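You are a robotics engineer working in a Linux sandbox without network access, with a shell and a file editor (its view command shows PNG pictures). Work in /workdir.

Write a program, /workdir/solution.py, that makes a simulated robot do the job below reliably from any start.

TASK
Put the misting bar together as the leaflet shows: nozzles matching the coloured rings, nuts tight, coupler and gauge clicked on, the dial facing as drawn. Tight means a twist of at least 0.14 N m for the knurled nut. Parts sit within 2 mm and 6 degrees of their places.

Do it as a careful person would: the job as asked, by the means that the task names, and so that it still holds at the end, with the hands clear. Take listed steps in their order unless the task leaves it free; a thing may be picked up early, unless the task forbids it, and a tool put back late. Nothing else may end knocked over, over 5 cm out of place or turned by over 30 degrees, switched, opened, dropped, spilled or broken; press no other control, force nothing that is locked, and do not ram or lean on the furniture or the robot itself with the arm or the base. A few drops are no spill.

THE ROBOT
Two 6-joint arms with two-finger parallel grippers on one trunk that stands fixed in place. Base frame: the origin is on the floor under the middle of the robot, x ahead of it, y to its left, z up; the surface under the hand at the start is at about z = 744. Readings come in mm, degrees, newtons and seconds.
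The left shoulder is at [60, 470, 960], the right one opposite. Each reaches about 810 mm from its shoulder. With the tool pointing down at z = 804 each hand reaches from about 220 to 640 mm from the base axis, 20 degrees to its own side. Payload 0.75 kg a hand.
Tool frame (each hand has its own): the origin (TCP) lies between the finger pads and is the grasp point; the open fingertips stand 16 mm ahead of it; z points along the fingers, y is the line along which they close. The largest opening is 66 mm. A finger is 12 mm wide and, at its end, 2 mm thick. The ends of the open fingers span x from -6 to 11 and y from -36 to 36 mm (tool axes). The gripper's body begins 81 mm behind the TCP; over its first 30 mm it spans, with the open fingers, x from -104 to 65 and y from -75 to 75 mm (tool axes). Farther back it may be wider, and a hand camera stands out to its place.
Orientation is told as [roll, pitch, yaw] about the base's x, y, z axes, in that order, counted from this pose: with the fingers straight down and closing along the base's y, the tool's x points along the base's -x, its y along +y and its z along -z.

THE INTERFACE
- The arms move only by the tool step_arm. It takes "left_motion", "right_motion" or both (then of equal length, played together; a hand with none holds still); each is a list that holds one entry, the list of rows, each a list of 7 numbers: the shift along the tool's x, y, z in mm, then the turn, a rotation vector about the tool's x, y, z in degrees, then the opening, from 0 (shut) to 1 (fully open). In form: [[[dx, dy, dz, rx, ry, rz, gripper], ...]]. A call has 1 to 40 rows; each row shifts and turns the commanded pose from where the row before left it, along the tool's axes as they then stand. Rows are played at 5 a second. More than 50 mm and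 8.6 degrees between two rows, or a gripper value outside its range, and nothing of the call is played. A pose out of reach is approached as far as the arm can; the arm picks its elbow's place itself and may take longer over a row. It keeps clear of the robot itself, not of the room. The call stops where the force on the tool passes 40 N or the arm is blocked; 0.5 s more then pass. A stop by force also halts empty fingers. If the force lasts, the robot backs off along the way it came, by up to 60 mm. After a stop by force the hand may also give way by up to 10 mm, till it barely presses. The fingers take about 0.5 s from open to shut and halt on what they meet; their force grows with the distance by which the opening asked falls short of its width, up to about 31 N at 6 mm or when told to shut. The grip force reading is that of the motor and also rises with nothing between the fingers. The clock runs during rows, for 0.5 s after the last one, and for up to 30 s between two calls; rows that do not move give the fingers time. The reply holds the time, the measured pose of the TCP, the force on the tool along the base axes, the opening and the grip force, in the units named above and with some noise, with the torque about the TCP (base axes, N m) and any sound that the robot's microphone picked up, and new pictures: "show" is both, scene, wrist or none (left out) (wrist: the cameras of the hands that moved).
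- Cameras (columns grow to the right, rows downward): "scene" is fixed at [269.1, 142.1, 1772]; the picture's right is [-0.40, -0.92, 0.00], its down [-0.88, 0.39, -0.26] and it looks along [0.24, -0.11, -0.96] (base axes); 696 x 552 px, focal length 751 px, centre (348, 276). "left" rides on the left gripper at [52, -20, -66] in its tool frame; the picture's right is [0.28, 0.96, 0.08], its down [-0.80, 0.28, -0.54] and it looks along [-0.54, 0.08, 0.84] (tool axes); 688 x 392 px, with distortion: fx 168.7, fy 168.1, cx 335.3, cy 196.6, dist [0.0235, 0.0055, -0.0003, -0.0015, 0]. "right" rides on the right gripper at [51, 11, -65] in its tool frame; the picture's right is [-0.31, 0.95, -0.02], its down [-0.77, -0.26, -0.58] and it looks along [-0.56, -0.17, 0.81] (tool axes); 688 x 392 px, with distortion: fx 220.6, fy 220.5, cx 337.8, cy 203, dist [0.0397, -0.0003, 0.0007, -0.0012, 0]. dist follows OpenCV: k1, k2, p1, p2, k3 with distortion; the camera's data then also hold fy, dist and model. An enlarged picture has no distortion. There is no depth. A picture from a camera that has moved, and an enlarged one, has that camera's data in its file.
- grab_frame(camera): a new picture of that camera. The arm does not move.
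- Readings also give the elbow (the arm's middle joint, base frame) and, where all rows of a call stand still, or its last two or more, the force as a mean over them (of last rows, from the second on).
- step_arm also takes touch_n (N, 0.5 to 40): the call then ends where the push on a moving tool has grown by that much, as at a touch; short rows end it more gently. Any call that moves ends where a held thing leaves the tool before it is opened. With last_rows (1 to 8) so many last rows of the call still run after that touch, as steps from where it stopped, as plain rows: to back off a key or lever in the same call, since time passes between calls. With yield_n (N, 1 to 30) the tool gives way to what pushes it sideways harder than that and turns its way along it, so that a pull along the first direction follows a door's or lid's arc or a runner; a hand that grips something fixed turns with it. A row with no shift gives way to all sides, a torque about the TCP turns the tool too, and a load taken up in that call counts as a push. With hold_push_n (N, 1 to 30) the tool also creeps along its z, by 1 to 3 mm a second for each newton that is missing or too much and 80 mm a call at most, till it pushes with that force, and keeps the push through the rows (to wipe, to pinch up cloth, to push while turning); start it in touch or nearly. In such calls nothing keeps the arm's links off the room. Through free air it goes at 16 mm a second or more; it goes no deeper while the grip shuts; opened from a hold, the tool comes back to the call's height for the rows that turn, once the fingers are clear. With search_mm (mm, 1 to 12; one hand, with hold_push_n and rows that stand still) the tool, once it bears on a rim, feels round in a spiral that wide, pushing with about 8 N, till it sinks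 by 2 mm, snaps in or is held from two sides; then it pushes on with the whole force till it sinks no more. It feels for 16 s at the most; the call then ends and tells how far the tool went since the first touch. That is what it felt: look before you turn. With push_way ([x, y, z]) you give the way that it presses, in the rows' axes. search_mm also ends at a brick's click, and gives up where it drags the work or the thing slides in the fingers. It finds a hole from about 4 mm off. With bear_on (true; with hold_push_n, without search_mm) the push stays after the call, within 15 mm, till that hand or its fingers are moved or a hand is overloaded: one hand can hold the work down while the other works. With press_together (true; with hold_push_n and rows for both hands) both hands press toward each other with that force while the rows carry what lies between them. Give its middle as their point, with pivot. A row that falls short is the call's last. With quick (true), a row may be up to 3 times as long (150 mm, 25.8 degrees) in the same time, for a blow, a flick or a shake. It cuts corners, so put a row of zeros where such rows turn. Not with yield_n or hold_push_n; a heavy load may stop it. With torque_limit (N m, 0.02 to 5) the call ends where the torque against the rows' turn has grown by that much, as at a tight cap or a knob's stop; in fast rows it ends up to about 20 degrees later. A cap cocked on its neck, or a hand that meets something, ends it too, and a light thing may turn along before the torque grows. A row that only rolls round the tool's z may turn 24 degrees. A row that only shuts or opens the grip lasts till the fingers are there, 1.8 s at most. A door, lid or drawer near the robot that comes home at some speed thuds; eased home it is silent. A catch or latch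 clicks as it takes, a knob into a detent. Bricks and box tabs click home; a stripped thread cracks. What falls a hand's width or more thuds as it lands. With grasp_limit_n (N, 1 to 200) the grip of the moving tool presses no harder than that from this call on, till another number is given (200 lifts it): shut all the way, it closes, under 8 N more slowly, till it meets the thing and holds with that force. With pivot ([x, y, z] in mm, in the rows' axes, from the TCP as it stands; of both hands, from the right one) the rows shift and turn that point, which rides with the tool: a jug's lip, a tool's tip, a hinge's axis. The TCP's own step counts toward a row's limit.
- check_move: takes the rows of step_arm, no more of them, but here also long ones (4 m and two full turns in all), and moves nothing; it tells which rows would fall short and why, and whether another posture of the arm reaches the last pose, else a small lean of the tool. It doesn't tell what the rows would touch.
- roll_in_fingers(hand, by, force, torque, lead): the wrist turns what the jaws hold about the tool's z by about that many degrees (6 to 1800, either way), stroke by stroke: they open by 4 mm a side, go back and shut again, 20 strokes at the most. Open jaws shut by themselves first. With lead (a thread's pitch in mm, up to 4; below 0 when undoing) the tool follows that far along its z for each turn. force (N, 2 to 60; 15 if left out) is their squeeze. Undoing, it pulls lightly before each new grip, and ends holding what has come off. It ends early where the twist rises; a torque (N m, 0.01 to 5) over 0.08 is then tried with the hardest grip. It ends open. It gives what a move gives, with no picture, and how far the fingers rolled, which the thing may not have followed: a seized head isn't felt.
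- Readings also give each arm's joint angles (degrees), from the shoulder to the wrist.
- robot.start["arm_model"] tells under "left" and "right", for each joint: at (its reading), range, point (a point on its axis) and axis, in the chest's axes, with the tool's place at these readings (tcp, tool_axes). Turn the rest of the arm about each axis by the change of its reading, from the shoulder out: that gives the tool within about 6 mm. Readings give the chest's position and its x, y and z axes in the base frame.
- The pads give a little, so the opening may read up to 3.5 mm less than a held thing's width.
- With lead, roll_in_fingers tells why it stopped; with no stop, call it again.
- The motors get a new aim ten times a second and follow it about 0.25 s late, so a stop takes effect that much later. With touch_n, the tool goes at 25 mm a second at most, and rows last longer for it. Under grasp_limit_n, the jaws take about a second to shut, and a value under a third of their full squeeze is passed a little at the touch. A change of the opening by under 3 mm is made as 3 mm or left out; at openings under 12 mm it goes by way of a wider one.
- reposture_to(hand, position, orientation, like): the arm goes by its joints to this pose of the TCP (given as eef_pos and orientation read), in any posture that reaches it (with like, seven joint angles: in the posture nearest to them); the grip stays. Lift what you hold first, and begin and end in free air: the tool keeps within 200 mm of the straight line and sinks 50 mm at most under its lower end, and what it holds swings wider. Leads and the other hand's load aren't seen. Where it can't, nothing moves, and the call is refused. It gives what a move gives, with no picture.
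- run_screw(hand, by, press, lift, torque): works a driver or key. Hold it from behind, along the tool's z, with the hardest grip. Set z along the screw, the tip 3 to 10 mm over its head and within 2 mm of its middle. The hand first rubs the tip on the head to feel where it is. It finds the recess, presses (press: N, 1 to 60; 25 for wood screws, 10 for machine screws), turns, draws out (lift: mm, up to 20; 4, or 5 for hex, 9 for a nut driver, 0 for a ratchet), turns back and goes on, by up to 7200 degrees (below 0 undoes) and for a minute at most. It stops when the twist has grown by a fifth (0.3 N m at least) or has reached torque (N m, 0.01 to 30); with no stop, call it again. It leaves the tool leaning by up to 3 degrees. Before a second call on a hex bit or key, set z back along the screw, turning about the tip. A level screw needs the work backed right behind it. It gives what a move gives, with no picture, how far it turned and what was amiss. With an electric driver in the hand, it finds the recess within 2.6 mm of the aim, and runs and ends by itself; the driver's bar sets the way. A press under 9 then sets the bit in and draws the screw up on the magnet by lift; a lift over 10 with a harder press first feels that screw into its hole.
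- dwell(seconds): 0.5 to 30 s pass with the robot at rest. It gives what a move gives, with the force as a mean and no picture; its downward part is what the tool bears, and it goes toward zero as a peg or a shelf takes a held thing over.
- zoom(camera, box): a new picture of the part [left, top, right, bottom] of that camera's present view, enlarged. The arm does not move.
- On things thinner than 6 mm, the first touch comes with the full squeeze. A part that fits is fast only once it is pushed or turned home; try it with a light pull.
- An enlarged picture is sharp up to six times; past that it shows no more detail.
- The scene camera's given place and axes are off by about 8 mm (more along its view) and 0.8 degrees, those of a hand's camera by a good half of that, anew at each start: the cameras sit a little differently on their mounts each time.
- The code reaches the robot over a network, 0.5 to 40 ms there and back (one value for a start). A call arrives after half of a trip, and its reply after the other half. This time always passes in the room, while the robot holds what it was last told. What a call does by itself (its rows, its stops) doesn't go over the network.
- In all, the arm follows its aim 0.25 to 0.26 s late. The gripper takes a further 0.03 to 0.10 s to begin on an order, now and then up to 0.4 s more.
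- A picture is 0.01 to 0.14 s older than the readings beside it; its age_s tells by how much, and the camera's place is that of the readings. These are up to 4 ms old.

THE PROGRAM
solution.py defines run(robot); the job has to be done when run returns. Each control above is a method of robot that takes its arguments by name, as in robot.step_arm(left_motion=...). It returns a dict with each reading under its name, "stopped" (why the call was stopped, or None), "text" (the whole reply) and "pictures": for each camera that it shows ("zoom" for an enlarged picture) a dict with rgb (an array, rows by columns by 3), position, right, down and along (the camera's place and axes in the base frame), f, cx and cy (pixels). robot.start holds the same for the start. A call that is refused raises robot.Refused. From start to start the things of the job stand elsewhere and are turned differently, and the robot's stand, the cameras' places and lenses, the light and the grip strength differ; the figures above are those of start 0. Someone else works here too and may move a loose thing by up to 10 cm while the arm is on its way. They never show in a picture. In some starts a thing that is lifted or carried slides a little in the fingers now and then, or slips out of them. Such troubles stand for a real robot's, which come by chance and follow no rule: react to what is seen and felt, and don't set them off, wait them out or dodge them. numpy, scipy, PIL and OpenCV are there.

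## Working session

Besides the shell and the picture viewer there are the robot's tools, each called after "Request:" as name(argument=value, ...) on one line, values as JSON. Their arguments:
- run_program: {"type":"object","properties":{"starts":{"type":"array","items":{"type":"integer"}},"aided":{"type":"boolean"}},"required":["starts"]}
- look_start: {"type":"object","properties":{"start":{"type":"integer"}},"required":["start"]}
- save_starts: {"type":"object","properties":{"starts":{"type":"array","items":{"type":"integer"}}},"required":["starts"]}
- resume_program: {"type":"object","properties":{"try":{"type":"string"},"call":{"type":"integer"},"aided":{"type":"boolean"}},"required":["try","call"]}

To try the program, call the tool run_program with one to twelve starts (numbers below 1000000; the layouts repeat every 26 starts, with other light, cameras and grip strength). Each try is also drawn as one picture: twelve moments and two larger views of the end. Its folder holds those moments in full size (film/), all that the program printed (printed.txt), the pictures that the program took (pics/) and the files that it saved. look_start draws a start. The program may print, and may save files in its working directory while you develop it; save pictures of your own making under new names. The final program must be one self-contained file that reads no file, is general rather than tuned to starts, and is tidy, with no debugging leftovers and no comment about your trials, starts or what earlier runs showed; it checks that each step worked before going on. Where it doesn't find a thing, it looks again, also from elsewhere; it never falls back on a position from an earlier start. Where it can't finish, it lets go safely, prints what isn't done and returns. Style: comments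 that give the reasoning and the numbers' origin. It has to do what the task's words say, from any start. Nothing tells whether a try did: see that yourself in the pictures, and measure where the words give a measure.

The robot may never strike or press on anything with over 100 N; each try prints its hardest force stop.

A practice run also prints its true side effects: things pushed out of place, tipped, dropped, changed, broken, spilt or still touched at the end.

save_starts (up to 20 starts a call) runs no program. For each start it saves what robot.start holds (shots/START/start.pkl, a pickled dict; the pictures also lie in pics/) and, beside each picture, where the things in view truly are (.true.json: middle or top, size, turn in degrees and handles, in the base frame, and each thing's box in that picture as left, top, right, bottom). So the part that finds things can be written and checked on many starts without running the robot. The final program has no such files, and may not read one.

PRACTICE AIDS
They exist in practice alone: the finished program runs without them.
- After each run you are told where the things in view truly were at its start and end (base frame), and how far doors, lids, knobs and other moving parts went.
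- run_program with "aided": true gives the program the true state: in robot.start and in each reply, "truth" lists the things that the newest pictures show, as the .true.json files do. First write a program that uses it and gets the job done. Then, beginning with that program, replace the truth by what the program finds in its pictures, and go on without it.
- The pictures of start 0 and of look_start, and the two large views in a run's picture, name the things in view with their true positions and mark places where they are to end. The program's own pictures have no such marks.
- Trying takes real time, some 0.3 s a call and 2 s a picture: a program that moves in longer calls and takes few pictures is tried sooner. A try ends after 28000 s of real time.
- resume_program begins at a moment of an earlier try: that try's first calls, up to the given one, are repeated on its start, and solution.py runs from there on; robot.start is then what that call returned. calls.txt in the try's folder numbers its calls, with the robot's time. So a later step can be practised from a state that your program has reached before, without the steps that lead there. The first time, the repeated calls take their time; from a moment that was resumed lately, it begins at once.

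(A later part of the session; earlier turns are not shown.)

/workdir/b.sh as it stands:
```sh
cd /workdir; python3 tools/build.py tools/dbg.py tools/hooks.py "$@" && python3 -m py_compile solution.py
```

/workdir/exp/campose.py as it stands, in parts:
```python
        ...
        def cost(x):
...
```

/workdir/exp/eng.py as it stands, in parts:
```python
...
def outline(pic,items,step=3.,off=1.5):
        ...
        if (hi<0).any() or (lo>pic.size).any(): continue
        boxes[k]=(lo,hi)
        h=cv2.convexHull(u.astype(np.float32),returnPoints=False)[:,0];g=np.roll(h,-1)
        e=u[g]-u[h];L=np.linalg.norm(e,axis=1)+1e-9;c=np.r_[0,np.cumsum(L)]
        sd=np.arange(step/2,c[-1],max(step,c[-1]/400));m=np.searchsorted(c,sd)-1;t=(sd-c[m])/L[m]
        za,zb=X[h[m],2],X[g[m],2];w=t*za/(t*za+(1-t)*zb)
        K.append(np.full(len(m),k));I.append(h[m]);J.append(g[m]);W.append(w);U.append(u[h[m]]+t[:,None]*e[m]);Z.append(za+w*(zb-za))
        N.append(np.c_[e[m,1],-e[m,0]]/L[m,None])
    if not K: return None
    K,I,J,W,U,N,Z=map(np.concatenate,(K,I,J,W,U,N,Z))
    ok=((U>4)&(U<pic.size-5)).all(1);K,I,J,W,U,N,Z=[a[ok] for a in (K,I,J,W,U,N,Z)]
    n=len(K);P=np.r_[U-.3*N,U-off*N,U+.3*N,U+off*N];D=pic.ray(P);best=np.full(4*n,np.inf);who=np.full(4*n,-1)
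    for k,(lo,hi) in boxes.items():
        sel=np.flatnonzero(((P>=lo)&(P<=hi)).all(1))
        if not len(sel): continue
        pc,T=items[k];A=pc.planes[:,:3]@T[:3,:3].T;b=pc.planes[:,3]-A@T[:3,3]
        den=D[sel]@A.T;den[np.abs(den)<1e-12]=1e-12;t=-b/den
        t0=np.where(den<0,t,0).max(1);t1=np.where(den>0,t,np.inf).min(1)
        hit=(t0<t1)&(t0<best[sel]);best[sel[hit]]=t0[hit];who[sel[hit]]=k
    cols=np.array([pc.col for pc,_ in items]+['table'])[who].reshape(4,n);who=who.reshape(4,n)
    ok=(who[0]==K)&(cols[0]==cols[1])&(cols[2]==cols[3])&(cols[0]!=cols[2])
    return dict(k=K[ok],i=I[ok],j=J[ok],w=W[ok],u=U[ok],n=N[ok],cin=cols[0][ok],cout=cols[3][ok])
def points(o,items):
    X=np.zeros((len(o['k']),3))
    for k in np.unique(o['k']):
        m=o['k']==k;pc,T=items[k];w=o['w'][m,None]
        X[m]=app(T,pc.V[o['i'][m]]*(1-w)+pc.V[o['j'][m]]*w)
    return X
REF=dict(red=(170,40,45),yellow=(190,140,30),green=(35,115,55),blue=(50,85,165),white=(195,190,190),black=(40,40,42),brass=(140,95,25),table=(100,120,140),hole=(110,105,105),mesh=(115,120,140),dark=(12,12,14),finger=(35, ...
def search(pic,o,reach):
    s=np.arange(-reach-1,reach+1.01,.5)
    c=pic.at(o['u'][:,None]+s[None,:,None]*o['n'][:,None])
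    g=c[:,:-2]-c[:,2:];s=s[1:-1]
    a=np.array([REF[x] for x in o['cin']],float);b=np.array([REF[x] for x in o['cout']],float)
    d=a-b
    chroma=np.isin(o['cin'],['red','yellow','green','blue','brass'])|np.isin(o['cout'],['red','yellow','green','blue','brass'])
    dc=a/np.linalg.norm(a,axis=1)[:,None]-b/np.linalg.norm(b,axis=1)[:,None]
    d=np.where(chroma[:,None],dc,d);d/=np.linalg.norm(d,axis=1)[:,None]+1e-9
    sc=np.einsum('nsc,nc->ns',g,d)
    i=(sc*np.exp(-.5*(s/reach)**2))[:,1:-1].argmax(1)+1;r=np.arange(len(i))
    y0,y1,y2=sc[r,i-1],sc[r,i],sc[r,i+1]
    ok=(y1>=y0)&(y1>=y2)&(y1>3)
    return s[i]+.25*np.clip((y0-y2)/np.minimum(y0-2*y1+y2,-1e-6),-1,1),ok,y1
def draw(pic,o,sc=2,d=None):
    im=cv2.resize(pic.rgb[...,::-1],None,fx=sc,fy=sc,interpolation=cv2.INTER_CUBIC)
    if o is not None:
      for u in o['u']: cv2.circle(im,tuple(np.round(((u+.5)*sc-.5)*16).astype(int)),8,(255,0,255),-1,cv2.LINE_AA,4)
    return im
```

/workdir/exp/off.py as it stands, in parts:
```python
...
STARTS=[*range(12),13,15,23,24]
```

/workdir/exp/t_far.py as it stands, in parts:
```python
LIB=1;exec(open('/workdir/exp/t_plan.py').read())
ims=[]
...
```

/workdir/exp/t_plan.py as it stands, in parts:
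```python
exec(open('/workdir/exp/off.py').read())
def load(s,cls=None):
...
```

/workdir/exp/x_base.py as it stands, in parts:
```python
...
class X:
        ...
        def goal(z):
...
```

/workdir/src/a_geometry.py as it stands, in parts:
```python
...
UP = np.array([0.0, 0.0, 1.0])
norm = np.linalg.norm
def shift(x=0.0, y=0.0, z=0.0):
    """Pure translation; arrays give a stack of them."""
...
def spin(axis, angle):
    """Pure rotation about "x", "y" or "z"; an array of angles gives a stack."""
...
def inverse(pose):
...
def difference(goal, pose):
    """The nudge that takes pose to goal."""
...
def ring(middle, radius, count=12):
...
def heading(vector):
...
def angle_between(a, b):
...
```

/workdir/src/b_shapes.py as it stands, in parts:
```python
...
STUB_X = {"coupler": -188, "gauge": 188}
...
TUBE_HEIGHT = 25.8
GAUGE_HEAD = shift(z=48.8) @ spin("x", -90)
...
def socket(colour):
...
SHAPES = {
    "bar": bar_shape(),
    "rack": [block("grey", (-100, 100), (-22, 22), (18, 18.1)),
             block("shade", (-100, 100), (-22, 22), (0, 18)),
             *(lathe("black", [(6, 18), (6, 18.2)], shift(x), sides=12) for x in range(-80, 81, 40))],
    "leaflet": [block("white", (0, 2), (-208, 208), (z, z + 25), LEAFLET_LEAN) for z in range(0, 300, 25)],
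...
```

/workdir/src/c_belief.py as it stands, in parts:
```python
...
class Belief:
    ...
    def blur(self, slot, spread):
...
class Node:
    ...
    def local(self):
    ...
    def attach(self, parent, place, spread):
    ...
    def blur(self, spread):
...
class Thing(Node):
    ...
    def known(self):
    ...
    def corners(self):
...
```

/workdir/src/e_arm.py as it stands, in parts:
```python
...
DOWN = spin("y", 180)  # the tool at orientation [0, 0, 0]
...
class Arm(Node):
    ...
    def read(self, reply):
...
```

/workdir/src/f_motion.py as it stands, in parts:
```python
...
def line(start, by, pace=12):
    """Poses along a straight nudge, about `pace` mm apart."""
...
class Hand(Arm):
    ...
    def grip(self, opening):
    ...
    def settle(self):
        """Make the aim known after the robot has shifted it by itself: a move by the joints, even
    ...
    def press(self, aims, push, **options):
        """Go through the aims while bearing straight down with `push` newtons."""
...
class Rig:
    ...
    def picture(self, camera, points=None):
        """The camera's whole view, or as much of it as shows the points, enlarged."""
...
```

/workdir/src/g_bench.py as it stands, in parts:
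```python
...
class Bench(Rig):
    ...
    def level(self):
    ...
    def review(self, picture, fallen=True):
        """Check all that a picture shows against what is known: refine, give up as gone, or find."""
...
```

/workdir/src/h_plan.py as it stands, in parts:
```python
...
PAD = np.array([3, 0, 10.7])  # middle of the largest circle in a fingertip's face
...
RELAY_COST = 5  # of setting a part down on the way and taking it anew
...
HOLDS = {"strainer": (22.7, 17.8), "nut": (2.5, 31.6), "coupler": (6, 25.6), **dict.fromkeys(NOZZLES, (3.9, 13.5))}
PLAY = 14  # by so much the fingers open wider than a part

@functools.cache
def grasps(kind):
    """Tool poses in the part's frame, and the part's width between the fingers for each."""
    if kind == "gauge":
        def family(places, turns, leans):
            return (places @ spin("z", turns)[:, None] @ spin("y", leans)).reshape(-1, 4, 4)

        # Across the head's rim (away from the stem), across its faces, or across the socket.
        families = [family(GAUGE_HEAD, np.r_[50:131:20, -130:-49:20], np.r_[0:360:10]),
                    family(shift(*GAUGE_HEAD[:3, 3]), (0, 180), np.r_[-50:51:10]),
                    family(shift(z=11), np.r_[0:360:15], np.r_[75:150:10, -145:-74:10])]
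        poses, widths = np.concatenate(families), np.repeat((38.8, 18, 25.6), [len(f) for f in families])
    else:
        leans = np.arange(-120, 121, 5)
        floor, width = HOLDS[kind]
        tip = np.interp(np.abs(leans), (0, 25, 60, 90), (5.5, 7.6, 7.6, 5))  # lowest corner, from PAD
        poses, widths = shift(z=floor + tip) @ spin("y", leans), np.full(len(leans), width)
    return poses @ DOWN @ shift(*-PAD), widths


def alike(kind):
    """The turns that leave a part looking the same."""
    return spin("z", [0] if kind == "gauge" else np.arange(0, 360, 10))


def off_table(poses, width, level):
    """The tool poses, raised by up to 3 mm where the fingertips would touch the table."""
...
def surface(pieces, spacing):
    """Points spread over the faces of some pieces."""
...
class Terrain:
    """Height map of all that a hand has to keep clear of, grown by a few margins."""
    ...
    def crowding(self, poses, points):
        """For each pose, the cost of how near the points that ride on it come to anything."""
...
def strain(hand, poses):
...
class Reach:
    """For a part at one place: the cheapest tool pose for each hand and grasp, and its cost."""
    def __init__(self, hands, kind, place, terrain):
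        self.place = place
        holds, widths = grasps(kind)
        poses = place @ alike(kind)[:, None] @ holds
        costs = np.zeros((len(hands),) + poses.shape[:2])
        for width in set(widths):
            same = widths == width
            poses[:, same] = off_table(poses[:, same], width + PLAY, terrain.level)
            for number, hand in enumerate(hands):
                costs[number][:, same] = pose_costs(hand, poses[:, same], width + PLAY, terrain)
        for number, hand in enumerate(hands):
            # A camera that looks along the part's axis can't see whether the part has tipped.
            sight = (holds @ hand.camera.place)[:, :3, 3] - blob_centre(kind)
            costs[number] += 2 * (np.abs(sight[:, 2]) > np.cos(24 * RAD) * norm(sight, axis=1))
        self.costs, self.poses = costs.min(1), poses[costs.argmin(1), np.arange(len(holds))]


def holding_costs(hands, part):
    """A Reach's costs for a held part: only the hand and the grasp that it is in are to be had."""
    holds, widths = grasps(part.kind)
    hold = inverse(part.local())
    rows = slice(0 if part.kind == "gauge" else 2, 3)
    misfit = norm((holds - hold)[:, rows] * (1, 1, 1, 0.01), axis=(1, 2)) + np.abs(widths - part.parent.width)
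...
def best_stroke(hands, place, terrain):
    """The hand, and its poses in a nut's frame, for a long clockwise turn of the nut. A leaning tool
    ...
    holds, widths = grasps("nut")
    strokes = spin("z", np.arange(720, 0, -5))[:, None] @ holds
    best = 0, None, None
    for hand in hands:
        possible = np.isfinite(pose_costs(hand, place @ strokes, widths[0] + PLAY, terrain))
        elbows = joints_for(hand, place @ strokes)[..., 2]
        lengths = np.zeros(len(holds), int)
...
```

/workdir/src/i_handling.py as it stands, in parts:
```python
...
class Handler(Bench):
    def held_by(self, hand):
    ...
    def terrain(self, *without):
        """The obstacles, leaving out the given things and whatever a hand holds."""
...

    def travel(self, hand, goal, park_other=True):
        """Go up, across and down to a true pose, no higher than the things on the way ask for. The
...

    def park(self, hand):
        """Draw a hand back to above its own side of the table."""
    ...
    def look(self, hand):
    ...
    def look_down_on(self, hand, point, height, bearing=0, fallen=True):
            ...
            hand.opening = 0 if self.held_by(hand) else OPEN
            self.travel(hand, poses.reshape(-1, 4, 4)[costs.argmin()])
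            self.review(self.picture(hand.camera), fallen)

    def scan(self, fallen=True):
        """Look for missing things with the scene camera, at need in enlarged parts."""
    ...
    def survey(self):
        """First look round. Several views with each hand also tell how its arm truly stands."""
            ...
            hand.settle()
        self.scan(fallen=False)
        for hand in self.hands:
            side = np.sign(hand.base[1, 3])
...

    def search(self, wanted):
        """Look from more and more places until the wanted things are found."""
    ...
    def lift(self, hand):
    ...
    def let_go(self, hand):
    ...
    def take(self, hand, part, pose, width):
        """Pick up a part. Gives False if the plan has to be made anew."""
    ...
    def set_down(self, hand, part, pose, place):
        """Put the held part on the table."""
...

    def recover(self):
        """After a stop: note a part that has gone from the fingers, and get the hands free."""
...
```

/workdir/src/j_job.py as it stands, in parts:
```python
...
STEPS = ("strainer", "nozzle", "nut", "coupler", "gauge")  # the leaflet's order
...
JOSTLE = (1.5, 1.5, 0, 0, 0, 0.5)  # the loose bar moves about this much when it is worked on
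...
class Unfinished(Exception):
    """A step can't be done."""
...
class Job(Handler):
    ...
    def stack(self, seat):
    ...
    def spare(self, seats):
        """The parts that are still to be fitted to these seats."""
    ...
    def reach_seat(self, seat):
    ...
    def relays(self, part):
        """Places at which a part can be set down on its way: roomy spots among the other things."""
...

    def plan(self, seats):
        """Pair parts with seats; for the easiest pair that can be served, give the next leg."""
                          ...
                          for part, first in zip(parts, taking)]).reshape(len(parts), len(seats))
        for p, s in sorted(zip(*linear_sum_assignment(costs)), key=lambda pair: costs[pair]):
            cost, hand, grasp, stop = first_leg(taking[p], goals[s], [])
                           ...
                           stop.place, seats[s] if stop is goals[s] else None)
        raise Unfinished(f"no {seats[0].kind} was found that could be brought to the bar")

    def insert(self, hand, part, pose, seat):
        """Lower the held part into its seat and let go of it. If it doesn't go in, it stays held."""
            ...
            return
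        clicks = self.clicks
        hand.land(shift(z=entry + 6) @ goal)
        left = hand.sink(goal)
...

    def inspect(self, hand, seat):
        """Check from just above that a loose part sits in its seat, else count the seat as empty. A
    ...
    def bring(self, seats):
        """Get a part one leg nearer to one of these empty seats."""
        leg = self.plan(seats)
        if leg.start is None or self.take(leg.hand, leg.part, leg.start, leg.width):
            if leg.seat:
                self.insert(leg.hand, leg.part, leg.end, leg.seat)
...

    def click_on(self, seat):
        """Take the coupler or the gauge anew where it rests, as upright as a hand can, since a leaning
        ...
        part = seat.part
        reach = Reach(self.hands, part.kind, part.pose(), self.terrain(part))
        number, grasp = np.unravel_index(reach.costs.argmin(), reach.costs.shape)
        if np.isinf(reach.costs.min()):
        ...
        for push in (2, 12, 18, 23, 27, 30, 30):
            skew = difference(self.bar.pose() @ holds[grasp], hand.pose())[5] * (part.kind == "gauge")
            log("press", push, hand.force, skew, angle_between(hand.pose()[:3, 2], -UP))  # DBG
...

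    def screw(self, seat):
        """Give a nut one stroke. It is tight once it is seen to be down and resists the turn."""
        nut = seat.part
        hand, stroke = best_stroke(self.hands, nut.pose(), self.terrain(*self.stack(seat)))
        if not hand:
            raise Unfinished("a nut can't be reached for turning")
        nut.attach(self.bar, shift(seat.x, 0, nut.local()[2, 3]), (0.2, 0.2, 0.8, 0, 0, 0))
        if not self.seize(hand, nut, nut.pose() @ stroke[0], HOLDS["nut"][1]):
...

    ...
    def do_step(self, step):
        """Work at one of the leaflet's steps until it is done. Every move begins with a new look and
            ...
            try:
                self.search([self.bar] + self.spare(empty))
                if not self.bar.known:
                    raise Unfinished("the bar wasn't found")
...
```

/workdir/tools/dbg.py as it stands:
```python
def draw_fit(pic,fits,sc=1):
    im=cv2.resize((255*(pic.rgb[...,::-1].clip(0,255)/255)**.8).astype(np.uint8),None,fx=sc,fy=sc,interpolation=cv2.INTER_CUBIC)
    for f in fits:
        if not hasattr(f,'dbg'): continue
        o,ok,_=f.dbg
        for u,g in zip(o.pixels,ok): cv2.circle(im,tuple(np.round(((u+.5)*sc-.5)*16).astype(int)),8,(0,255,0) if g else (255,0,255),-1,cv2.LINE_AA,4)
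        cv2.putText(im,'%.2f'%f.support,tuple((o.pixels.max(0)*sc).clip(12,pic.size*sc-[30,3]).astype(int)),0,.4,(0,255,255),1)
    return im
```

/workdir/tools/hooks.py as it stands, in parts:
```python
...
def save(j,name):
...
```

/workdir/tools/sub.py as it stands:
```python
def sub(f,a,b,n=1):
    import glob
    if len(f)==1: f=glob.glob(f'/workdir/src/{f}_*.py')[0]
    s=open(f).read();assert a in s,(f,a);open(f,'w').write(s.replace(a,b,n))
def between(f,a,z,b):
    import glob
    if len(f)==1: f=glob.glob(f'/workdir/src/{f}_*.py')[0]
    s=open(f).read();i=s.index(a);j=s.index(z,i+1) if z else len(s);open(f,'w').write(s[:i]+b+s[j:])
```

View /workdir/v/a.png

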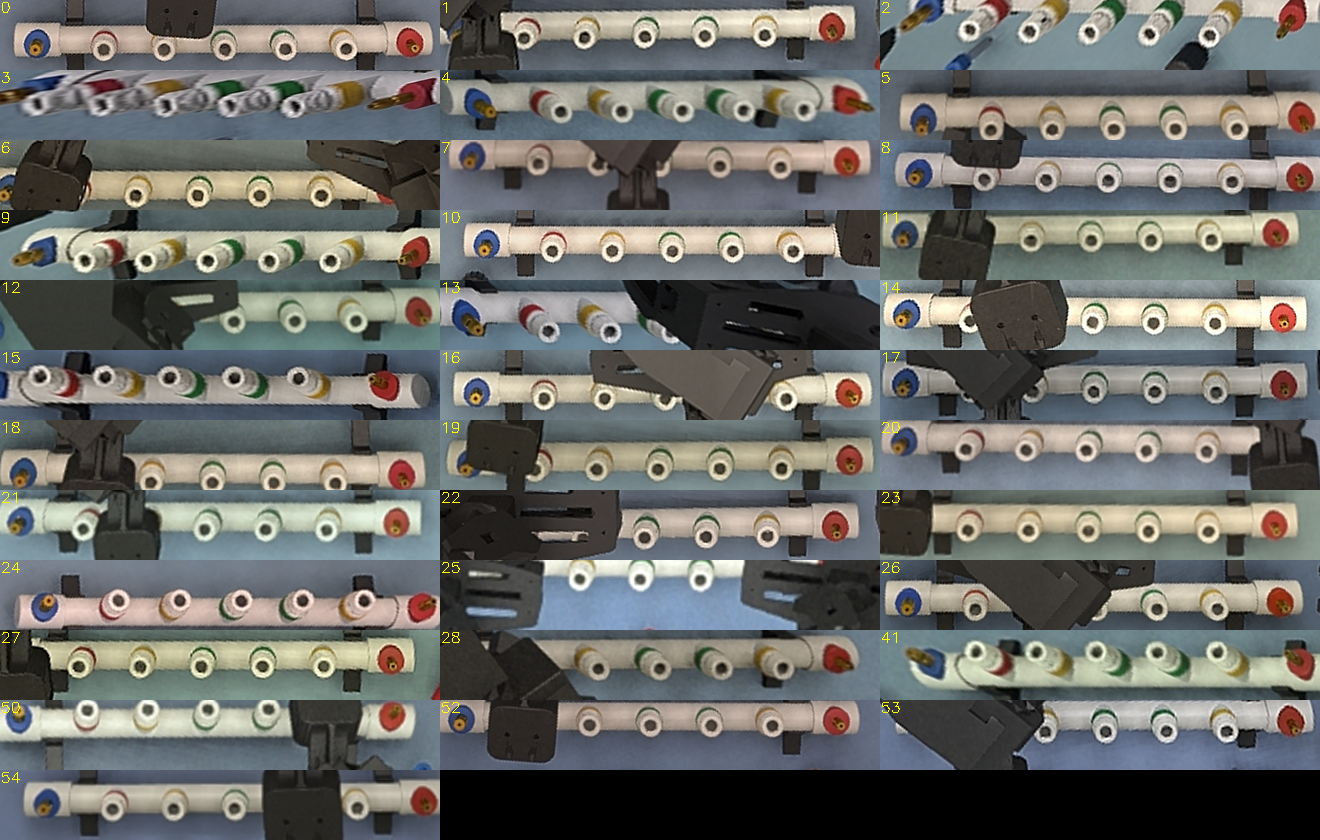

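```bash
cd /workdir
cat > /tmp/e.py <<'E'
exec(open('/workdir/tools/sub.py').read())
between('h','@functools.cache\ndef grasps','def alike','''@functools.cache
def grasps(kind):
    """Tool poses in the thing's frame, and the thing's width between the fingers for each."""
    def family(width, places, turns, leans):
        return [(place @ about_z @ about_y, width) for place, about_z, about_y
                in itertools.product(places.reshape(-1, 4, 4), spin("z", turns), spin("y", leans))]

    if kind == "gauge":
        # Across the head's rim (away from the stem), across its faces, or across the socket.
        holds = (family(38.8, GAUGE_HEAD, np.r_[50:131:20, -130:-49:20], np.r_[0:360:10])
                 + family(18, shift(*GAUGE_HEAD[:3, 3]), (0, 180), np.r_[-50:51:10])
                 + family(25.6, shift(z=11), np.r_[0:360:15], np.r_[75:150:10, -145:-74:10]))
    elif kind == "bar":
        # Across the tube, between two ports.
        places = shift([-30, 30, -90, 90], 0, TUBE_HEIGHT)[:, None] @ spin("x", np.r_[-30:31:10])
        holds = family(27, places, (0, 180), np.r_[-40:41:10])
    else:
        leans = np.arange(-120, 121, 5)
        floor, width = HOLDS[kind]
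        tip = np.interp(np.abs(leans), (0, 25, 60, 90), (5.5, 7.6, 7.6, 5))  # lowest corner, from PAD
        holds = [(pose, width) for pose in shift(z=floor + tip) @ spin("y", leans)]
    poses, widths = map(np.array, zip(*holds))
    return poses @ DOWN @ shift(*-PAD), widths


''')
sub('h','''[0] if kind == "gauge" else np.arange(0, 360, 10))''','''np.arange(0, 360, 10) if kind in HOLDS else [0])''')
sub('h','''        self.place = place
        holds, widths = grasps(kind)''','''        holds, widths = grasps(kind)
        self.hands, self.place, self.widths = hands, place, widths''')
sub('h','''np.arange(len(holds))]

''','''np.arange(len(holds))]

    def best(self, extra=0):
        """The hand, tool pose and width that cost least, with some extra costs added."""
        number, grasp = np.unravel_index((self.costs + extra).argmin(), self.costs.shape)
        return self.hands[number], self.poses[number, grasp], self.widths[grasp]

''')
sub('i','''    def travel(self''','''    def reach(self, part):
        return Reach(self.hands, part.kind, part.pose(), self.terrain(part))

    def travel(self''')
between('i','    def recover(self',None,'''    @contextlib.contextmanager
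    def guarded(self):
        """After a stop: note a part that has gone from the fingers, and get the hands free."""
        try:
            yield
        except Blocked:
            log("BLOCKED", sys.exc_info()[1], [f.name for f in traceback.extract_tb(sys.exc_info()[2])][2:-1])  # DBG
            for hand in self.hands:
                for part in self.held_by(hand):
                    hand.grip(0)
                    if hand.width < 5:
                        part.parent = None
                if not self.held_by(hand) and hand.opening == 0:
                    hand.grip(hand.width + PLAY)
                with contextlib.suppress(Blocked):
                    if hand.pose()[2, 3] < self.level() + 150:
                        self.lift(hand)
                hand.settle()
''')
sub('i','''        self.scan(fallen=False)
''','''        with self.guarded():
            self.scan(fallen=False)
''')
sub('i','''            self.travel(hand, poses.reshape(-1, 4, 4)[costs.argmin()])
            self.review(self.picture(hand.camera), fallen)''','''            with self.guarded():
                self.travel(hand, poses.reshape(-1, 4, 4)[costs.argmin()])
                self.review(self.picture(hand.camera), fallen)''')
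between('j','    def plan(self','        for p, s in sorted','''    def pairing(self, seats):
        """The parts at hand, how to take each, how to reach each seat, and the cost of each pair."""
        held = [part for hand in self.hands for part in self.held_by(hand)]
        parts = held or [part for part in self.spare(seats) if part.known]
        starts = [None if held else self.reach(part) for part in parts]
        taking = [start.costs if start else holding_costs(self.hands, part) for start, part in zip(starts, parts)]
        goals = [self.reach_seat(seat) for seat in seats]
        costs = [[min((first + goal.costs).min(), first.min() + goal.costs.min() + RELAY_COST)
                  if part.kind == seat.kind else np.inf for seat, goal in zip(seats, goals)]
                 for part, first in zip(parts, taking)]
        return parts, starts, taking, goals, np.reshape(costs, (len(parts), len(seats)))

    def plan(self, seats):
        """Pair parts with seats; for the easiest pair that can be served, if any, give the next leg."""
        parts, starts, taking, goals, costs = self.pairing(seats)
''')
sub('j','linear_sum_assignment(costs))','linear_sum_assignment(costs.clip(0, 100)))')
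between('j','        raise Unfinished(f"no {seats[0].kind}','    def insert','''        return None

    def put_away(self):
        """Set down whatever a hand holds."""
        for hand in self.hands:
            for part in self.held_by(hand):
                holding = holding_costs(self.hands, part)
                stop = min(self.relays(part), key=lambda stop: (stop.costs + holding).min(), default=None)
                if stop and np.isfinite((stop.costs + holding).min()):
                    self.set_down(hand, part, stop.best(holding)[1], stop.place)

    def make_room(self, cost, trouble):
        """The bar may shield a part from a leaning hand, or stand too far out. Slide it, no farther
        than it takes to bring down the given cost function."""
        self.put_away()
        start, place = self.bar.pose(), self.bar.place
        around, outside = self.terrain(self.bar, *(seat.part for seat in self.seats)), surface(self.bar.pieces, 8)
        reach = Reach(self.hands, "bar", start, self.terrain())
        best = np.inf, None, None
        for by in np.concatenate([ring(0, radius) for radius in (20, 40, 70)]):
            ending = np.array([strain(hand, shift(*by) @ poses) for hand, poses in zip(self.hands, reach.poses)])
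            way = shift(*np.outer(by, (0.25, 0.5, 0.75, 1))) @ start
            total = norm(by) / 15 + around.crowding(way, outside).max() + (reach.costs + ending).min()
            if total < best[0]:
                self.bar.place = shift(*by) @ place
                best = min(best, (total + cost(), by, ending), key=lambda option: option[0])
                self.bar.place = place
        total, by, ending = best
        log("ROOM", trouble, total, by)  # DBG
        if np.isinf(total) or any(map(self.held_by, self.hands)):
            raise Unfinished(trouble)
        hand, pose, width = reach.best(ending)
        if self.seize(hand, self.bar, pose, width):
            hold = inverse(hand.pose()) @ self.bar.pose()
            hand.press(line(hand.aim, by, 3), 3)
            self.bar.place = shift(*difference(hand.pose() @ hold, self.bar.pose())[:2]) @ self.bar.place
            self.bar.blur(3 * np.array(JOSTLE))
            self.let_go(hand)
            hand.settle()
            self.look(hand)

''')
between('j','        leg = self.plan(seats)','            if leg.seat:','''        if not any(part.known for part in self.spare(seats)):
            raise Unfinished(f"no {seats[0].kind} was found")
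        leg = self.plan(seats)
        if not leg:
            self.make_room(lambda: self.pairing(seats)[-1].min(), f"a {seats[0].kind} is out of reach")
        elif leg.start is None or self.take(leg.hand, leg.part, leg.start, leg.width):
''')
between('j','        reach = Reach(self.hands, part.kind, part.pose(), self.terrain(part))\n        number','        clicks = self.clicks\n        for push','''        reach = self.reach(part)
        if np.isinf(reach.costs.min()):
            return self.make_room(lambda: self.reach(part).costs.min(), f"the {part.kind} can't be pressed")
        hand, pose, width = reach.best()
        hold = inverse(part.pose()) @ pose
        if not self.seize(hand, part, pose, width):
            return self.inspect(hand, seat)
''')
sub('j','self.bar.pose() @ holds[grasp], hand.pose()','self.bar.pose() @ hold, hand.pose()')
between('j','        hand, stroke = best_stroke','        nut.attach(self.bar, shift(seat.x, 0, nut.local()','''
        def strokes():
            stroke = best_stroke(self.hands, nut.pose(), self.terrain(*self.stack(seat)))[1]
            return 1080 / (5 * len(stroke)) if len(stroke) else np.inf

        if strokes() > 20:
            return self.make_room(strokes, "a nut can't be turned")
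        hand, stroke = best_stroke(self.hands, nut.pose(), self.terrain(*self.stack(seat)))
''')
sub('h','    best = 0, None, None\n    for hand in hands:\n        possible','    best = 0, None, []\n    for hand in hands:\n        possible')
between('j','            try:\n                self.search([self.bar]',None,'''            with self.guarded():
                self.search([self.bar] + self.spare(empty))
                if not self.bar.known:
                    raise Unfinished("the bar wasn't found")
                if empty:
                    self.bring(empty)
                elif step == "nut":
                    self.screw(seats[0])
                else:
                    self.click_on(seats[0])
        save(self, step)  # DBG

    def prepare(self):
        self.survey()
        with self.guarded():
            self.search(self.things)
        if not self.bar.known:
            raise Unfinished("the bar wasn't found")
        self.table_outline = cv2.convexHull(np.array([t.pose()[:2, 3] for t in self.known()], np.float32))
        save(self, "prep")  # DBG

    def withdraw(self):
        """Leave the hands empty and clear of the work."""
        for _ in range(3):
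            with self.guarded():
                self.put_away()
                for hand in self.hands:
                    self.park(hand)


def run(robot):
    job = Job(robot)
    try:
        job.prepare()
        for step in STEPS:
            job.do_step(step)
    except Unfinished as trouble:
        print(f"Stopped: {trouble}.")
        log("UNFINISHED", trouble)  # DBG
    job.withdraw()
    undone = [f"{seat.kind} at {seat.x} mm is {'loose' if seat.part else 'missing'}"
              for seat in job.seats if not seat.done]
    print(f"Not done: {', '.join(undone)}." if undone else "The misting bar is assembled.")
''')
E
python3 /tmp/e.py; cat > exp/notight.py <<'E'
def _skip(self,seat): seat.fast=True
Job.screw=_skip
E
cat > exp/t_plan2.py <<'E'
exec(open('/workdir/exp/off.py').read());LIB=1
exec(open('/workdir/exp/t_plan.py').read())
class Stop(Exception): pass
def seize(self,hand,thing,pose,w): print('   bar grasp',hand.side,(inverse(thing.pose())@pose)[:3,3],angle_between(pose[:3,2],-UP));raise Stop
Job.seize=seize
LG=[]
def log(*a):
    LG.append(a)
    if a[0]=='ROOM': print(*a)
for s in [int(a) for a in sys.argv[1:]] or STARTS:
    j=load(s,Job);j.table_outline=cv2.convexHull(np.array([t.pose()[:2,3] for t in j.known()],np.float32));out=[]
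    try:
      for step in STEPS:
        while E:=[x for x in j.seats if x.step==step and not x.part]:
            parts,starts,taking,goals,costs=j.pairing(E);leg=j.plan(E)
            if not leg:
                t=time.time()
                try: j.bring(E)
                except Stop: j.bar.place=shift(*[a for a in LG if a[0]=='ROOM'][-1][3])@j.bar.place;print('   %.1fs'%(time.time()-t))
                continue
            p=parts.index(leg.part);x=E[dict(zip(*linear_sum_assignment(costs.clip(0,100))))[p]];x.part=leg.part;leg.part.attach(j.bar,x.place,(1,)*6);out.append(LG[-1][4][5:-2])
        out.append('|')
        if step=='nut': out+=[str(5*len(best_stroke(j.hands,x.part.pose(),j.terrain(*j.stack(x)))[1])) for x in j.seats[10:15]]+['|']
        if step in STUB_X: out.append('L%.0f'%angle_between(j.reach(x.part).best()[1][:3,2],-UP))
    except Unfinished as e: out.append(str(e))
    print(s,' '.join(out))
E
python3 exp/t_plan2.py
```

```text
Traceback (most recent call last):
  File "/workdir/exp/t_plan2.py", line 15, in <module>
    parts,starts,taking,goals,costs=j.pairing(E);leg=j.plan(E)
                                                     ~~~~~~^^^
  File "/workdir/src/j_job.py", line 96, in plan
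    None if held else starts[p].poses[hand, grasp], stop.poses[hand, grasp],
            ^^^^
NameError: name 'held' is not defined. Did you mean: 'help'?
```

```bash
cd /workdir && cat > /tmp/e.py <<'E'
exec(open('/workdir/tools/sub.py').read())
sub('j','None if held else starts[p].poses[hand, grasp], stop','starts[p] and starts[p].poses[hand, grasp], stop')
E
python3 /tmp/e.py; python3 exp/t_plan2.py
```

```text
0 1 1 1 1 5 | 0 0 0 0 1 | 0 0 0 1 1 | 170 125 100 95 120 | 9 | L0 12 | L10
1 1 1 1 1 1 | 0 0 0 0 2 | 0 0 0 1 0 | 340 125 100 105 135 | 7 | L0 10 | L10
2 1 1 1 1 4 | 0 0 0 0 1 | 0 0 0 0 6 | 85 110 160 340 340 | 7 | L30 12 | L0
3 1 1 1 1 1 | 0 0 0 0 5 | 0 0 0 0 1 | 340 165 115 125 340 | 8 | L0 9 | L0
ROOM a gauge is out of reach inf None
4 1 1 1 1 2 | 0 0 0 1 3 | 0 0 0 1 4 | 125 90 95 120 340 | 7 | L5 a gauge is out of reach
5 1 1 1 1 1 | 0 0 0 0 1 | 0 0 0 0 0 | 340 140 340 340 340 | 7 | L0 11 | L0
6 1 1 1 1 2 | 0 0 0 1 1 | 0 0 0 0 1 | 115 90 125 340 340 | 7 | L15 7 | L0
7 1 1 1 1 1 | 0 0 0 1 7 | 0 0 0 0 0 | 340 340 130 115 150 | 9 | L0 13 | L0
ROOM a nut is out of reach 10.741432125176548 [-60.6  35. ]
   bar grasp right [96.5  0.  34.8] 19.999999999999993
   3.9s
8 1 1 1 1 2 | 0 0 1 2 9 | 0 0 0 1 4 | 340 340 130 130 340 | 7 | L0 6 | L10
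ROOM a gauge is out of reach 15.975684582821522 [-34.6  20. ]
   bar grasp left [-94.8   0.   35.8] 9.999999999999993
   3.6s
9 1 1 1 1 3 | 0 0 0 0 1 | 0 1 1 2 2 | 340 135 110 95 120 | 7 | L0 15 | L10
10 1 1 1 1 1 | 0 0 0 0 1 | 0 0 0 2 5 | 345 340 340 340 245 | 7 | L0 16 | L20
11 1 1 1 2 3 | 0 0 0 0 1 | 0 0 0 0 1 | 95 85 135 340 340 | 7 | L20 6 | L10
13 1 1 1 1 1 | 0 0 0 1 4 | 0 0 0 0 1 | 120 90 90 135 340 | 7 | L10 10 | L10
15 1 1 1 1 2 | 0 0 1 1 5 | 0 0 0 2 5 | 40 95 120 155 340 | 8 | L40 10 | L0
ROOM a nut is out of reach inf None
23 1 1 1 1 1 | 0 0 0 0 0 | 0 0 0 0 a nut is out of reach
24 1 1 1 1 1 | 0 0 1 1 5 | 0 0 0 3 5 | 75 100 130 340 340 | 3 | L35 11 | L10
```

```bash
cd /workdir && cat > /tmp/p.py <<'E'
import sys;sys.argv=['',4]
exec(open('/workdir/exp/t_plan2.py').read())
g=j.parts[0];print(g.pose().round(2),j.bar.pose()[:3,3],heading(j.bar.pose()[:3,0]),j.rack.pose()[:3,3],heading(j.rack.pose()[:3,0]),j.leaflet.pose()[:3,3])
print([norm((g.pose()@GAUGE_HEAD)[:2,3]-h.base[:2,3]) for h in j.hands],[norm((g.pose()@shift(z=11))[:2,3]-h.base[:2,3]) for h in j.hands])
for nm,T in (('none',Terrain(j.level(),[])),('all',j.terrain(g)),('nobar',j.terrain(g,j.bar,*[x.part for x in j.seats]))):
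    R=Reach(j.hands,'gauge',g.pose(),T);print(nm,[R.costs[:,R.widths==w].min() for w in (38.8,18,25.6)])
print(j.reach_seat(j.seats[-1]).costs.min(),j.pairing(j.seats[-1:])[-1],len(j.relays(g)))
H=j.terrain().heights;im=((H-j.level())*2.5).clip(0,255).astype(np.uint8)[::-1,::-1][100:650,300:1040];cv2.imwrite('/workdir/v/a.png',(255*(im/255)**.5).astype(np.uint8))
E
rm -f v/a.png; python3 /tmp/p.py
```

```text
ROOM a gauge is out of reach inf None
4 1 1 1 1 2 | 0 0 0 1 3 | 0 0 0 1 4 | 125 90 95 120 340 | 7 | L5 a gauge is out of reach
[[  0.8  -0.1  -0.5 642.9]
 [ -0.5  -0.1  -0.8  73.1]
 [ -0.    1.   -0.1 750.5]
 [  0.    0.    0.    1. ]] [530. -32. 735.] -91.69482060039385 [407.5  98.  735. ] 89.41602057630399 [692.5 -59.8 735. ]
[np.float64(709.2023098587896), np.float64(750.0944912486142)] [np.float64(705.7836120177246), np.float64(786.1741487638067)]
none [np.float64(inf), np.float64(inf), np.float64(inf)]
all [np.float64(inf), np.float64(inf), np.float64(inf)]
nobar [np.float64(inf), np.float64(inf), np.float64(inf)]
0.04938271604938283 [[inf]] 112
```

View /workdir/v/a.png

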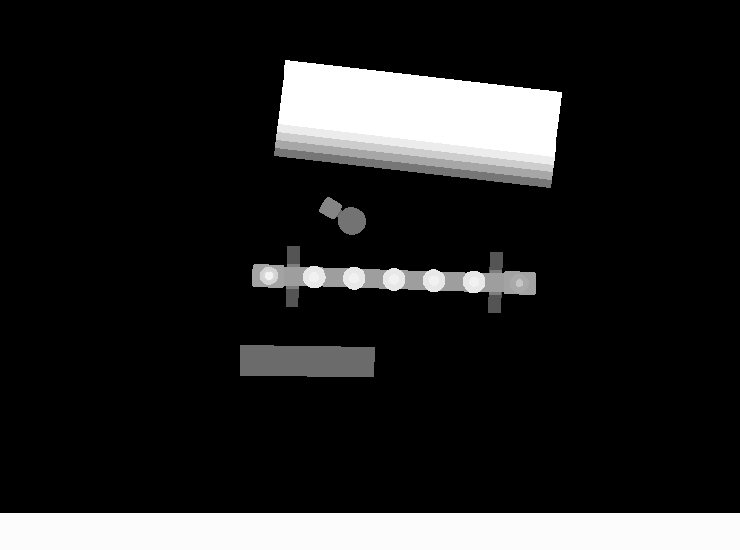

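```bash
cd /workdir && cat > /tmp/e.py <<'E'
exec(open('/workdir/tools/sub.py').read())
between('h','    def family(','    if kind == "gauge"','''    def family(width, places, turns, leans, short=0):
        return [(place @ about_z @ about_y @ shift(z=short), width) for place, about_z, about_y
                in itertools.product(places.reshape(-1, 4, 4), spin("z", turns), spin("y", leans))]

''')
sub('h','family(25.6, shift(z=11), np.r_[0:360:15], np.r_[75:150:10, -145:-74:10]))','family(25.6, shift(z=11), np.r_[0:360:10], np.r_[75:151:15, -150:-74:15], short=3))')
sub('h','''@ spin("y", leans)]
    poses, widths''','''@ spin("y", leans)]
        # One that lies crosswise far out can only be had end to end.
        length = max(piece.corners[:, 2].max() for piece in SHAPES[kind])
        holds += family(length, shift(z=length / 2) @ spin("x", 90), (0, 180), [0])
    poses, widths''')
E
python3 /tmp/e.py; python3 exp/t_plan2.py 4 9 10 7
```

```text
ROOM a gauge is out of reach 12.234643073876997 [-20.   0.]
   bar grasp right [94.8  0.  35.8] 9.999999999999991
   3.5s
4 1 1 1 1 2 | 0 0 0 1 3 | 0 0 0 1 4 | 125 90 95 120 340 | 7 | L5 26 | L10
ROOM a gauge is out of reach 12.137576992090569 [-17.3  10. ]
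   bar grasp left [-94.8   0.   35.8] 9.999999999999993
   4.0s
9 1 1 1 1 3 | 0 0 0 0 1 | 0 1 1 2 2 | 340 135 110 95 120 | 7 | L0 21 | L10
10 1 1 1 1 1 | 0 0 0 0 1 | 0 0 0 2 5 | 345 340 340 340 245 | 7 | L0 16 | L20
7 1 1 1 1 1 | 0 0 0 1 7 | 0 0 0 0 0 | 340 340 130 115 150 | 9 | L0 13 | L0
```

```bash
cd /workdir && bash b.sh exp/notight.py; ls runs/033_start1/film | tr '\n' ' '; ls runs/033_start1/pics | tail -4
```

```text
00_0s.png 01_55s.png 02_112s.png 03_160s.png 04_258s.png 05_402s.png 06_614s.png 07_814s.png 08_1011s.png 09_1184s.png 10_1460s.png 11_1770s.png 997_right.json
997_right.png
998_zoom.json
998_zoom.png
```

Request:
run_program(starts=[4,8,9,15])

```text
start 4: the program ran to its end; ended at 751 s after 486 calls; force stops 0; side effects: none; picture: runs/034_start4/film.png
truly, at the start (base frame, mm): misting bar middle [530.0, -32.0, 767.0], turned -91.0 degrees; strainer middle [444.0, -81.0, 753.0], turned 97.0 degrees; red nozzle middle [503.0, -343.0, 744.0], turned 63.0 degrees; strainer middle [437.0, 241.0, 753.0], turned -63.0 degrees; yellow nozzle middle [376.0, -95.0, 744.0], turned 174.0 degrees; strainer middle [586.0, 197.0, 753.0], turned 161.0 degrees; green nozzle middle [418.0, -196.0, 744.0], turned 143.0 degrees; strainer middle [360.0, 221.0, 753.0], turned 90.0 degrees; green nozzle middle [460.0, 160.0, 744.0], turned 24.0 degrees; strainer middle [289.0, -100.0, 753.0], turned 35.0 degrees; yellow nozzle middle [352.0, 60.0, 744.0], turned -117.0 degrees; knurled nut middle [621.0, -125.0, 745.0], turned -129.0 degrees; knurled nut middle [377.0, -142.0, 745.0], turned 35.0 degrees; knurled nut middle [387.0, -375.0, 745.0], turned -139.0 degrees; knurled nut middle [325.0, -440.0, 745.0], turned 94.0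 degrees; knurled nut middle [403.0, -287.0, 745.0], turned 166.0 degrees
truly, at the end (base frame, mm): misting bar middle [525.0, -30.0, 767.0], turned -91.0 degrees; red nozzle middle [525.0, 89.0, 817.0], turned 42.0 degrees; yellow nozzle middle [523.0, -150.0, 817.0], turned 154.0 degrees; green nozzle middle [524.0, -90.0, 817.0], turned -166.0 degrees; green nozzle middle [524.0, -31.0, 817.0], turned -30.0 degrees; yellow nozzle middle [525.0, 30.0, 817.0], turned -163.0 degrees; knurled nut middle [525.0, -30.0, 809.0], turned -122.0 degrees; knurled nut middle [526.0, 90.0, 809.0], turned 11.0 degrees; knurled nut middle [523.0, -150.0, 809.0], turned 120.0 degrees; knurled nut middle [524.0, -90.0, 809.0], turned -98.0 degrees; knurled nut middle [525.0, 30.0, 809.0], turned 134.0 degrees; hose coupler middle [527.0, 157.0, 804.0], turned 77.0 degrees; pressure gauge middle [624.0, 45.0, 747.0], turned -32.0 degrees
Stopped: a gauge is out of reach.
Not done: gauge at 188 mm is missing.

start 8: the program ran to its end; ended at 802 s after 536 calls; force stops 0; side effects: none; picture: runs/034_start8/film.png
truly, at the start (base frame, mm): misting bar middle [533.0, -6.0, 768.0], turned -96.0 degrees; strainer middle [335.0, 72.0, 754.0], turned -111.0 degrees; red nozzle middle [651.0, -71.0, 745.0], turned -112.0 degrees; strainer middle [398.0, 320.0, 754.0], turned -85.0 degrees; yellow nozzle middle [621.0, -271.0, 745.0], turned -84.0 degrees; strainer middle [658.0, 135.0, 754.0], turned 91.0 degrees; green nozzle middle [441.0, -213.0, 745.0], turned -5.0 degrees; strainer middle [601.0, 254.0, 754.0], turned 90.0 degrees; green nozzle middle [382.0, -146.0, 745.0], turned -73.0 degrees; strainer middle [314.0, -158.0, 754.0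], turned -139.0 degrees; yellow nozzle middle [347.0, -323.0, 745.0], turned -61.0 degrees; knurled nut middle [629.0, 14.0, 746.0], turned 125.0 degrees; knurled nut middle [450.0, 206.0, 746.0], turned 159.0 degrees; knurled nut middle [514.0, -319.0, 746.0], turned 21.0 degrees; knurled nut middle [541.0, -270.0, 746.0], turned 162.0 degrees; knurled nut middle [616.0, -353.0, 746.0], turned -130.0 degrees
truly, at the end (base frame, mm): misting bar middle [473.0, 19.0, 768.0], turned -101.0 degrees; red nozzle middle [495.0, 136.0, 818.0], turned 12.0 degrees; yellow nozzle middle [484.0, 78.0, 818.0], turned -95.0 degrees; green nozzle middle [462.0, -39.0, 818.0], turned -109.0 degrees; green nozzle middle [473.0, 19.0, 818.0], turned -33.0 degrees; yellow nozzle middle [451.0, -98.0, 818.0], turned -141.0 degrees; knurled nut middle [484.0, 78.0, 810.0], turned 75.0 degrees; knurled nut middle [495.0, 137.0, 810.0], turned 110.0 degrees; knurled nut middle [451.0, -99.0, 810.0], turned 40.0 degrees; knurled nut middle [462.0, -40.0, 810.0], turned 150.0 degrees; knurled nut middle [473.0, 19.0, 810.0], turned -110.0 degrees; hose coupler middle [508.0, 204.0, 805.0], turned -25.0 degrees; pressure gauge middle [439.0, -166.0, 816.0], turned -101.0 degrees
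The misting bar is assembled.

start 9: the program ran to its end; ended at 872 s after 573 calls; force stops 0; side effects: none; picture: runs/034_start9/film.png
truly, at the start (base frame, mm): misting bar middle [528.0, 48.0, 781.0], turned -94.0 degrees; strainer middle [353.0, 204.0, 768.0], turned -1.0 degrees; red nozzle middle [391.0, -1.0, 759.0], turned 145.0 degrees; strainer middle [378.0, 45.0, 768.0], turned -38.0 degrees; yellow nozzle middle [307.0, 31.0, 759.0], turned 8.0 degrees; strainer middle [609.0, 121.0, 768.0], turned 140.0 degrees; green nozzle middle [630.0, -140.0, 759.0], turned 99.0 degrees; strainer middle [622.0, 51.0, 768.0], turned 95.0 degrees; green nozzle middle [433.0, -17.0, 759.0], turned -19.0 degrees; strainer middle [452.0, 126.0, 768.0], turned -84.0 degrees; yellow nozzle middle [335.0, 157.0, 759.0], turned 152.0 degrees; knurled nut middle [404.0, -196.0, 760.0], turned -93.0 degrees; knurled nut middle [389.0, -292.0, 760.0], turned -2.0 degrees; knurled nut middle [488.0, -297.0, 760.0], turned 4.0 degrees; knurled nut middle [354.0, -132.0, 760.0], turned -72.0 degrees; knurled nut middle [256.0, -197.0, 760.0], turned 149.0 degrees
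truly, at the end (base frame, mm): misting bar middle [507.0, 59.0, 781.0], turned -89.0 degrees; red nozzle middle [506.0, 179.0, 832.0], turned 155.0 degrees; yellow nozzle middle [508.0, -61.0, 832.0], turned 48.0 degrees; green nozzle middle [507.0, -1.0, 832.0], turned 81.0 degrees; green nozzle middle [507.0, 59.0, 832.0], turned -1.0 degrees; yellow nozzle middle [506.0, 119.0, 832.0], turned 119.0 degrees; knurled nut middle [508.0, -61.0, 824.0], turned -34.0 degrees; knurled nut middle [508.0, -1.0, 824.0], turned -38.0 degrees; knurled nut middle [507.0, 59.0, 824.0], turned 18.0 degrees; knurled nut middle [506.0, 119.0, 824.0], turned -83.0 degrees; knurled nut middle [505.0, 179.0, 824.0], turned 165.0 degrees; hose coupler middle [505.0, 247.0, 818.0], turned 16.0 degrees; pressure gauge middle [509.0, -129.0, 830.0], turned -89.0 degrees; strainer holder middle [409.0, 207.0, 759.0], turned -94.0 degrees
The misting bar is assembled.

start 15: the program ran to its end; ended at 827 s after 539 calls; force stops 1, the hardest at 40 N; side effects: none; picture: runs/034_start15/film.png
truly, at the start (base frame, mm): misting bar middle [585.0, 147.0, 776.0], turned 94.0 degrees; strainer middle [557.0, 388.0, 762.0], turned -86.0 degrees; red nozzle middle [365.0, 428.0, 753.0], turned -33.0 degrees; strainer middle [362.0, 338.0, 762.0], turned 74.0 degrees; yellow nozzle middle [408.0, -232.0, 753.0], turned 31.0 degrees; strainer middle [422.0, 111.0, 762.0], turned 78.0 degrees; green nozzle middle [327.0, 185.0, 753.0], turned -125.0 degrees; strainer middle [490.0, 280.0, 762.0], turned -98.0 degrees; green nozzle middle [478.0, 88.0, 753.0], turned 23.0 degrees; strainer middle [418.0, 31.0, 762.0], turned 156.0 degrees; yellow nozzle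 middle [437.0, -89.0, 753.0], turned 48.0 degrees; knurled nut middle [361.0, 22.0, 754.0], turned 55.0 degrees; knurled nut middle [581.0, -156.0, 754.0], turned 178.0 degrees; knurled nut middle [453.0, -152.0, 754.0], turned -176.0 degrees; knurled nut middle [381.0, 124.0, 754.0], turned 24.0 degrees; knurled nut middle [294.0, 48.0, 754.0], turned 138.0 degrees
truly, at the end (base frame, mm): misting bar middle [583.0, 156.0, 776.0], turned 97.0 degrees; red nozzle middle [597.0, 37.0, 826.0], turned -138.0 degrees; yellow nozzle middle [568.0, 275.0, 826.0], turned -14.0 degrees; green nozzle middle [583.0, 155.0, 826.0], turned 149.0 degrees; green nozzle middle [575.0, 215.0, 826.0], turned -10.0 degrees; yellow nozzle middle [590.0, 96.0, 826.0], turned 78.0 degrees; knurled nut middle [575.0, 215.0, 818.0], turned 131.0 degrees; knurled nut middle [598.0, 37.0, 818.0], turned 162.0 degrees; knurled nut middle [590.0, 96.0, 818.0], turned -129.0 degrees; knurled nut middle [583.0, 156.0, 818.0], turned -34.0 degrees; knurled nut middle [568.0, 275.0, 818.0], turned -107.0 degrees; hose coupler middle [606.0, -31.0, 813.0], turned -178.0 degrees; pressure gauge middle [559.0, 342.0, 824.0], turned 98.0 degrees; strainer holder middle [439.0, 272.0, 754.0], turned -92.0 degrees
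The misting bar is assembled.
```

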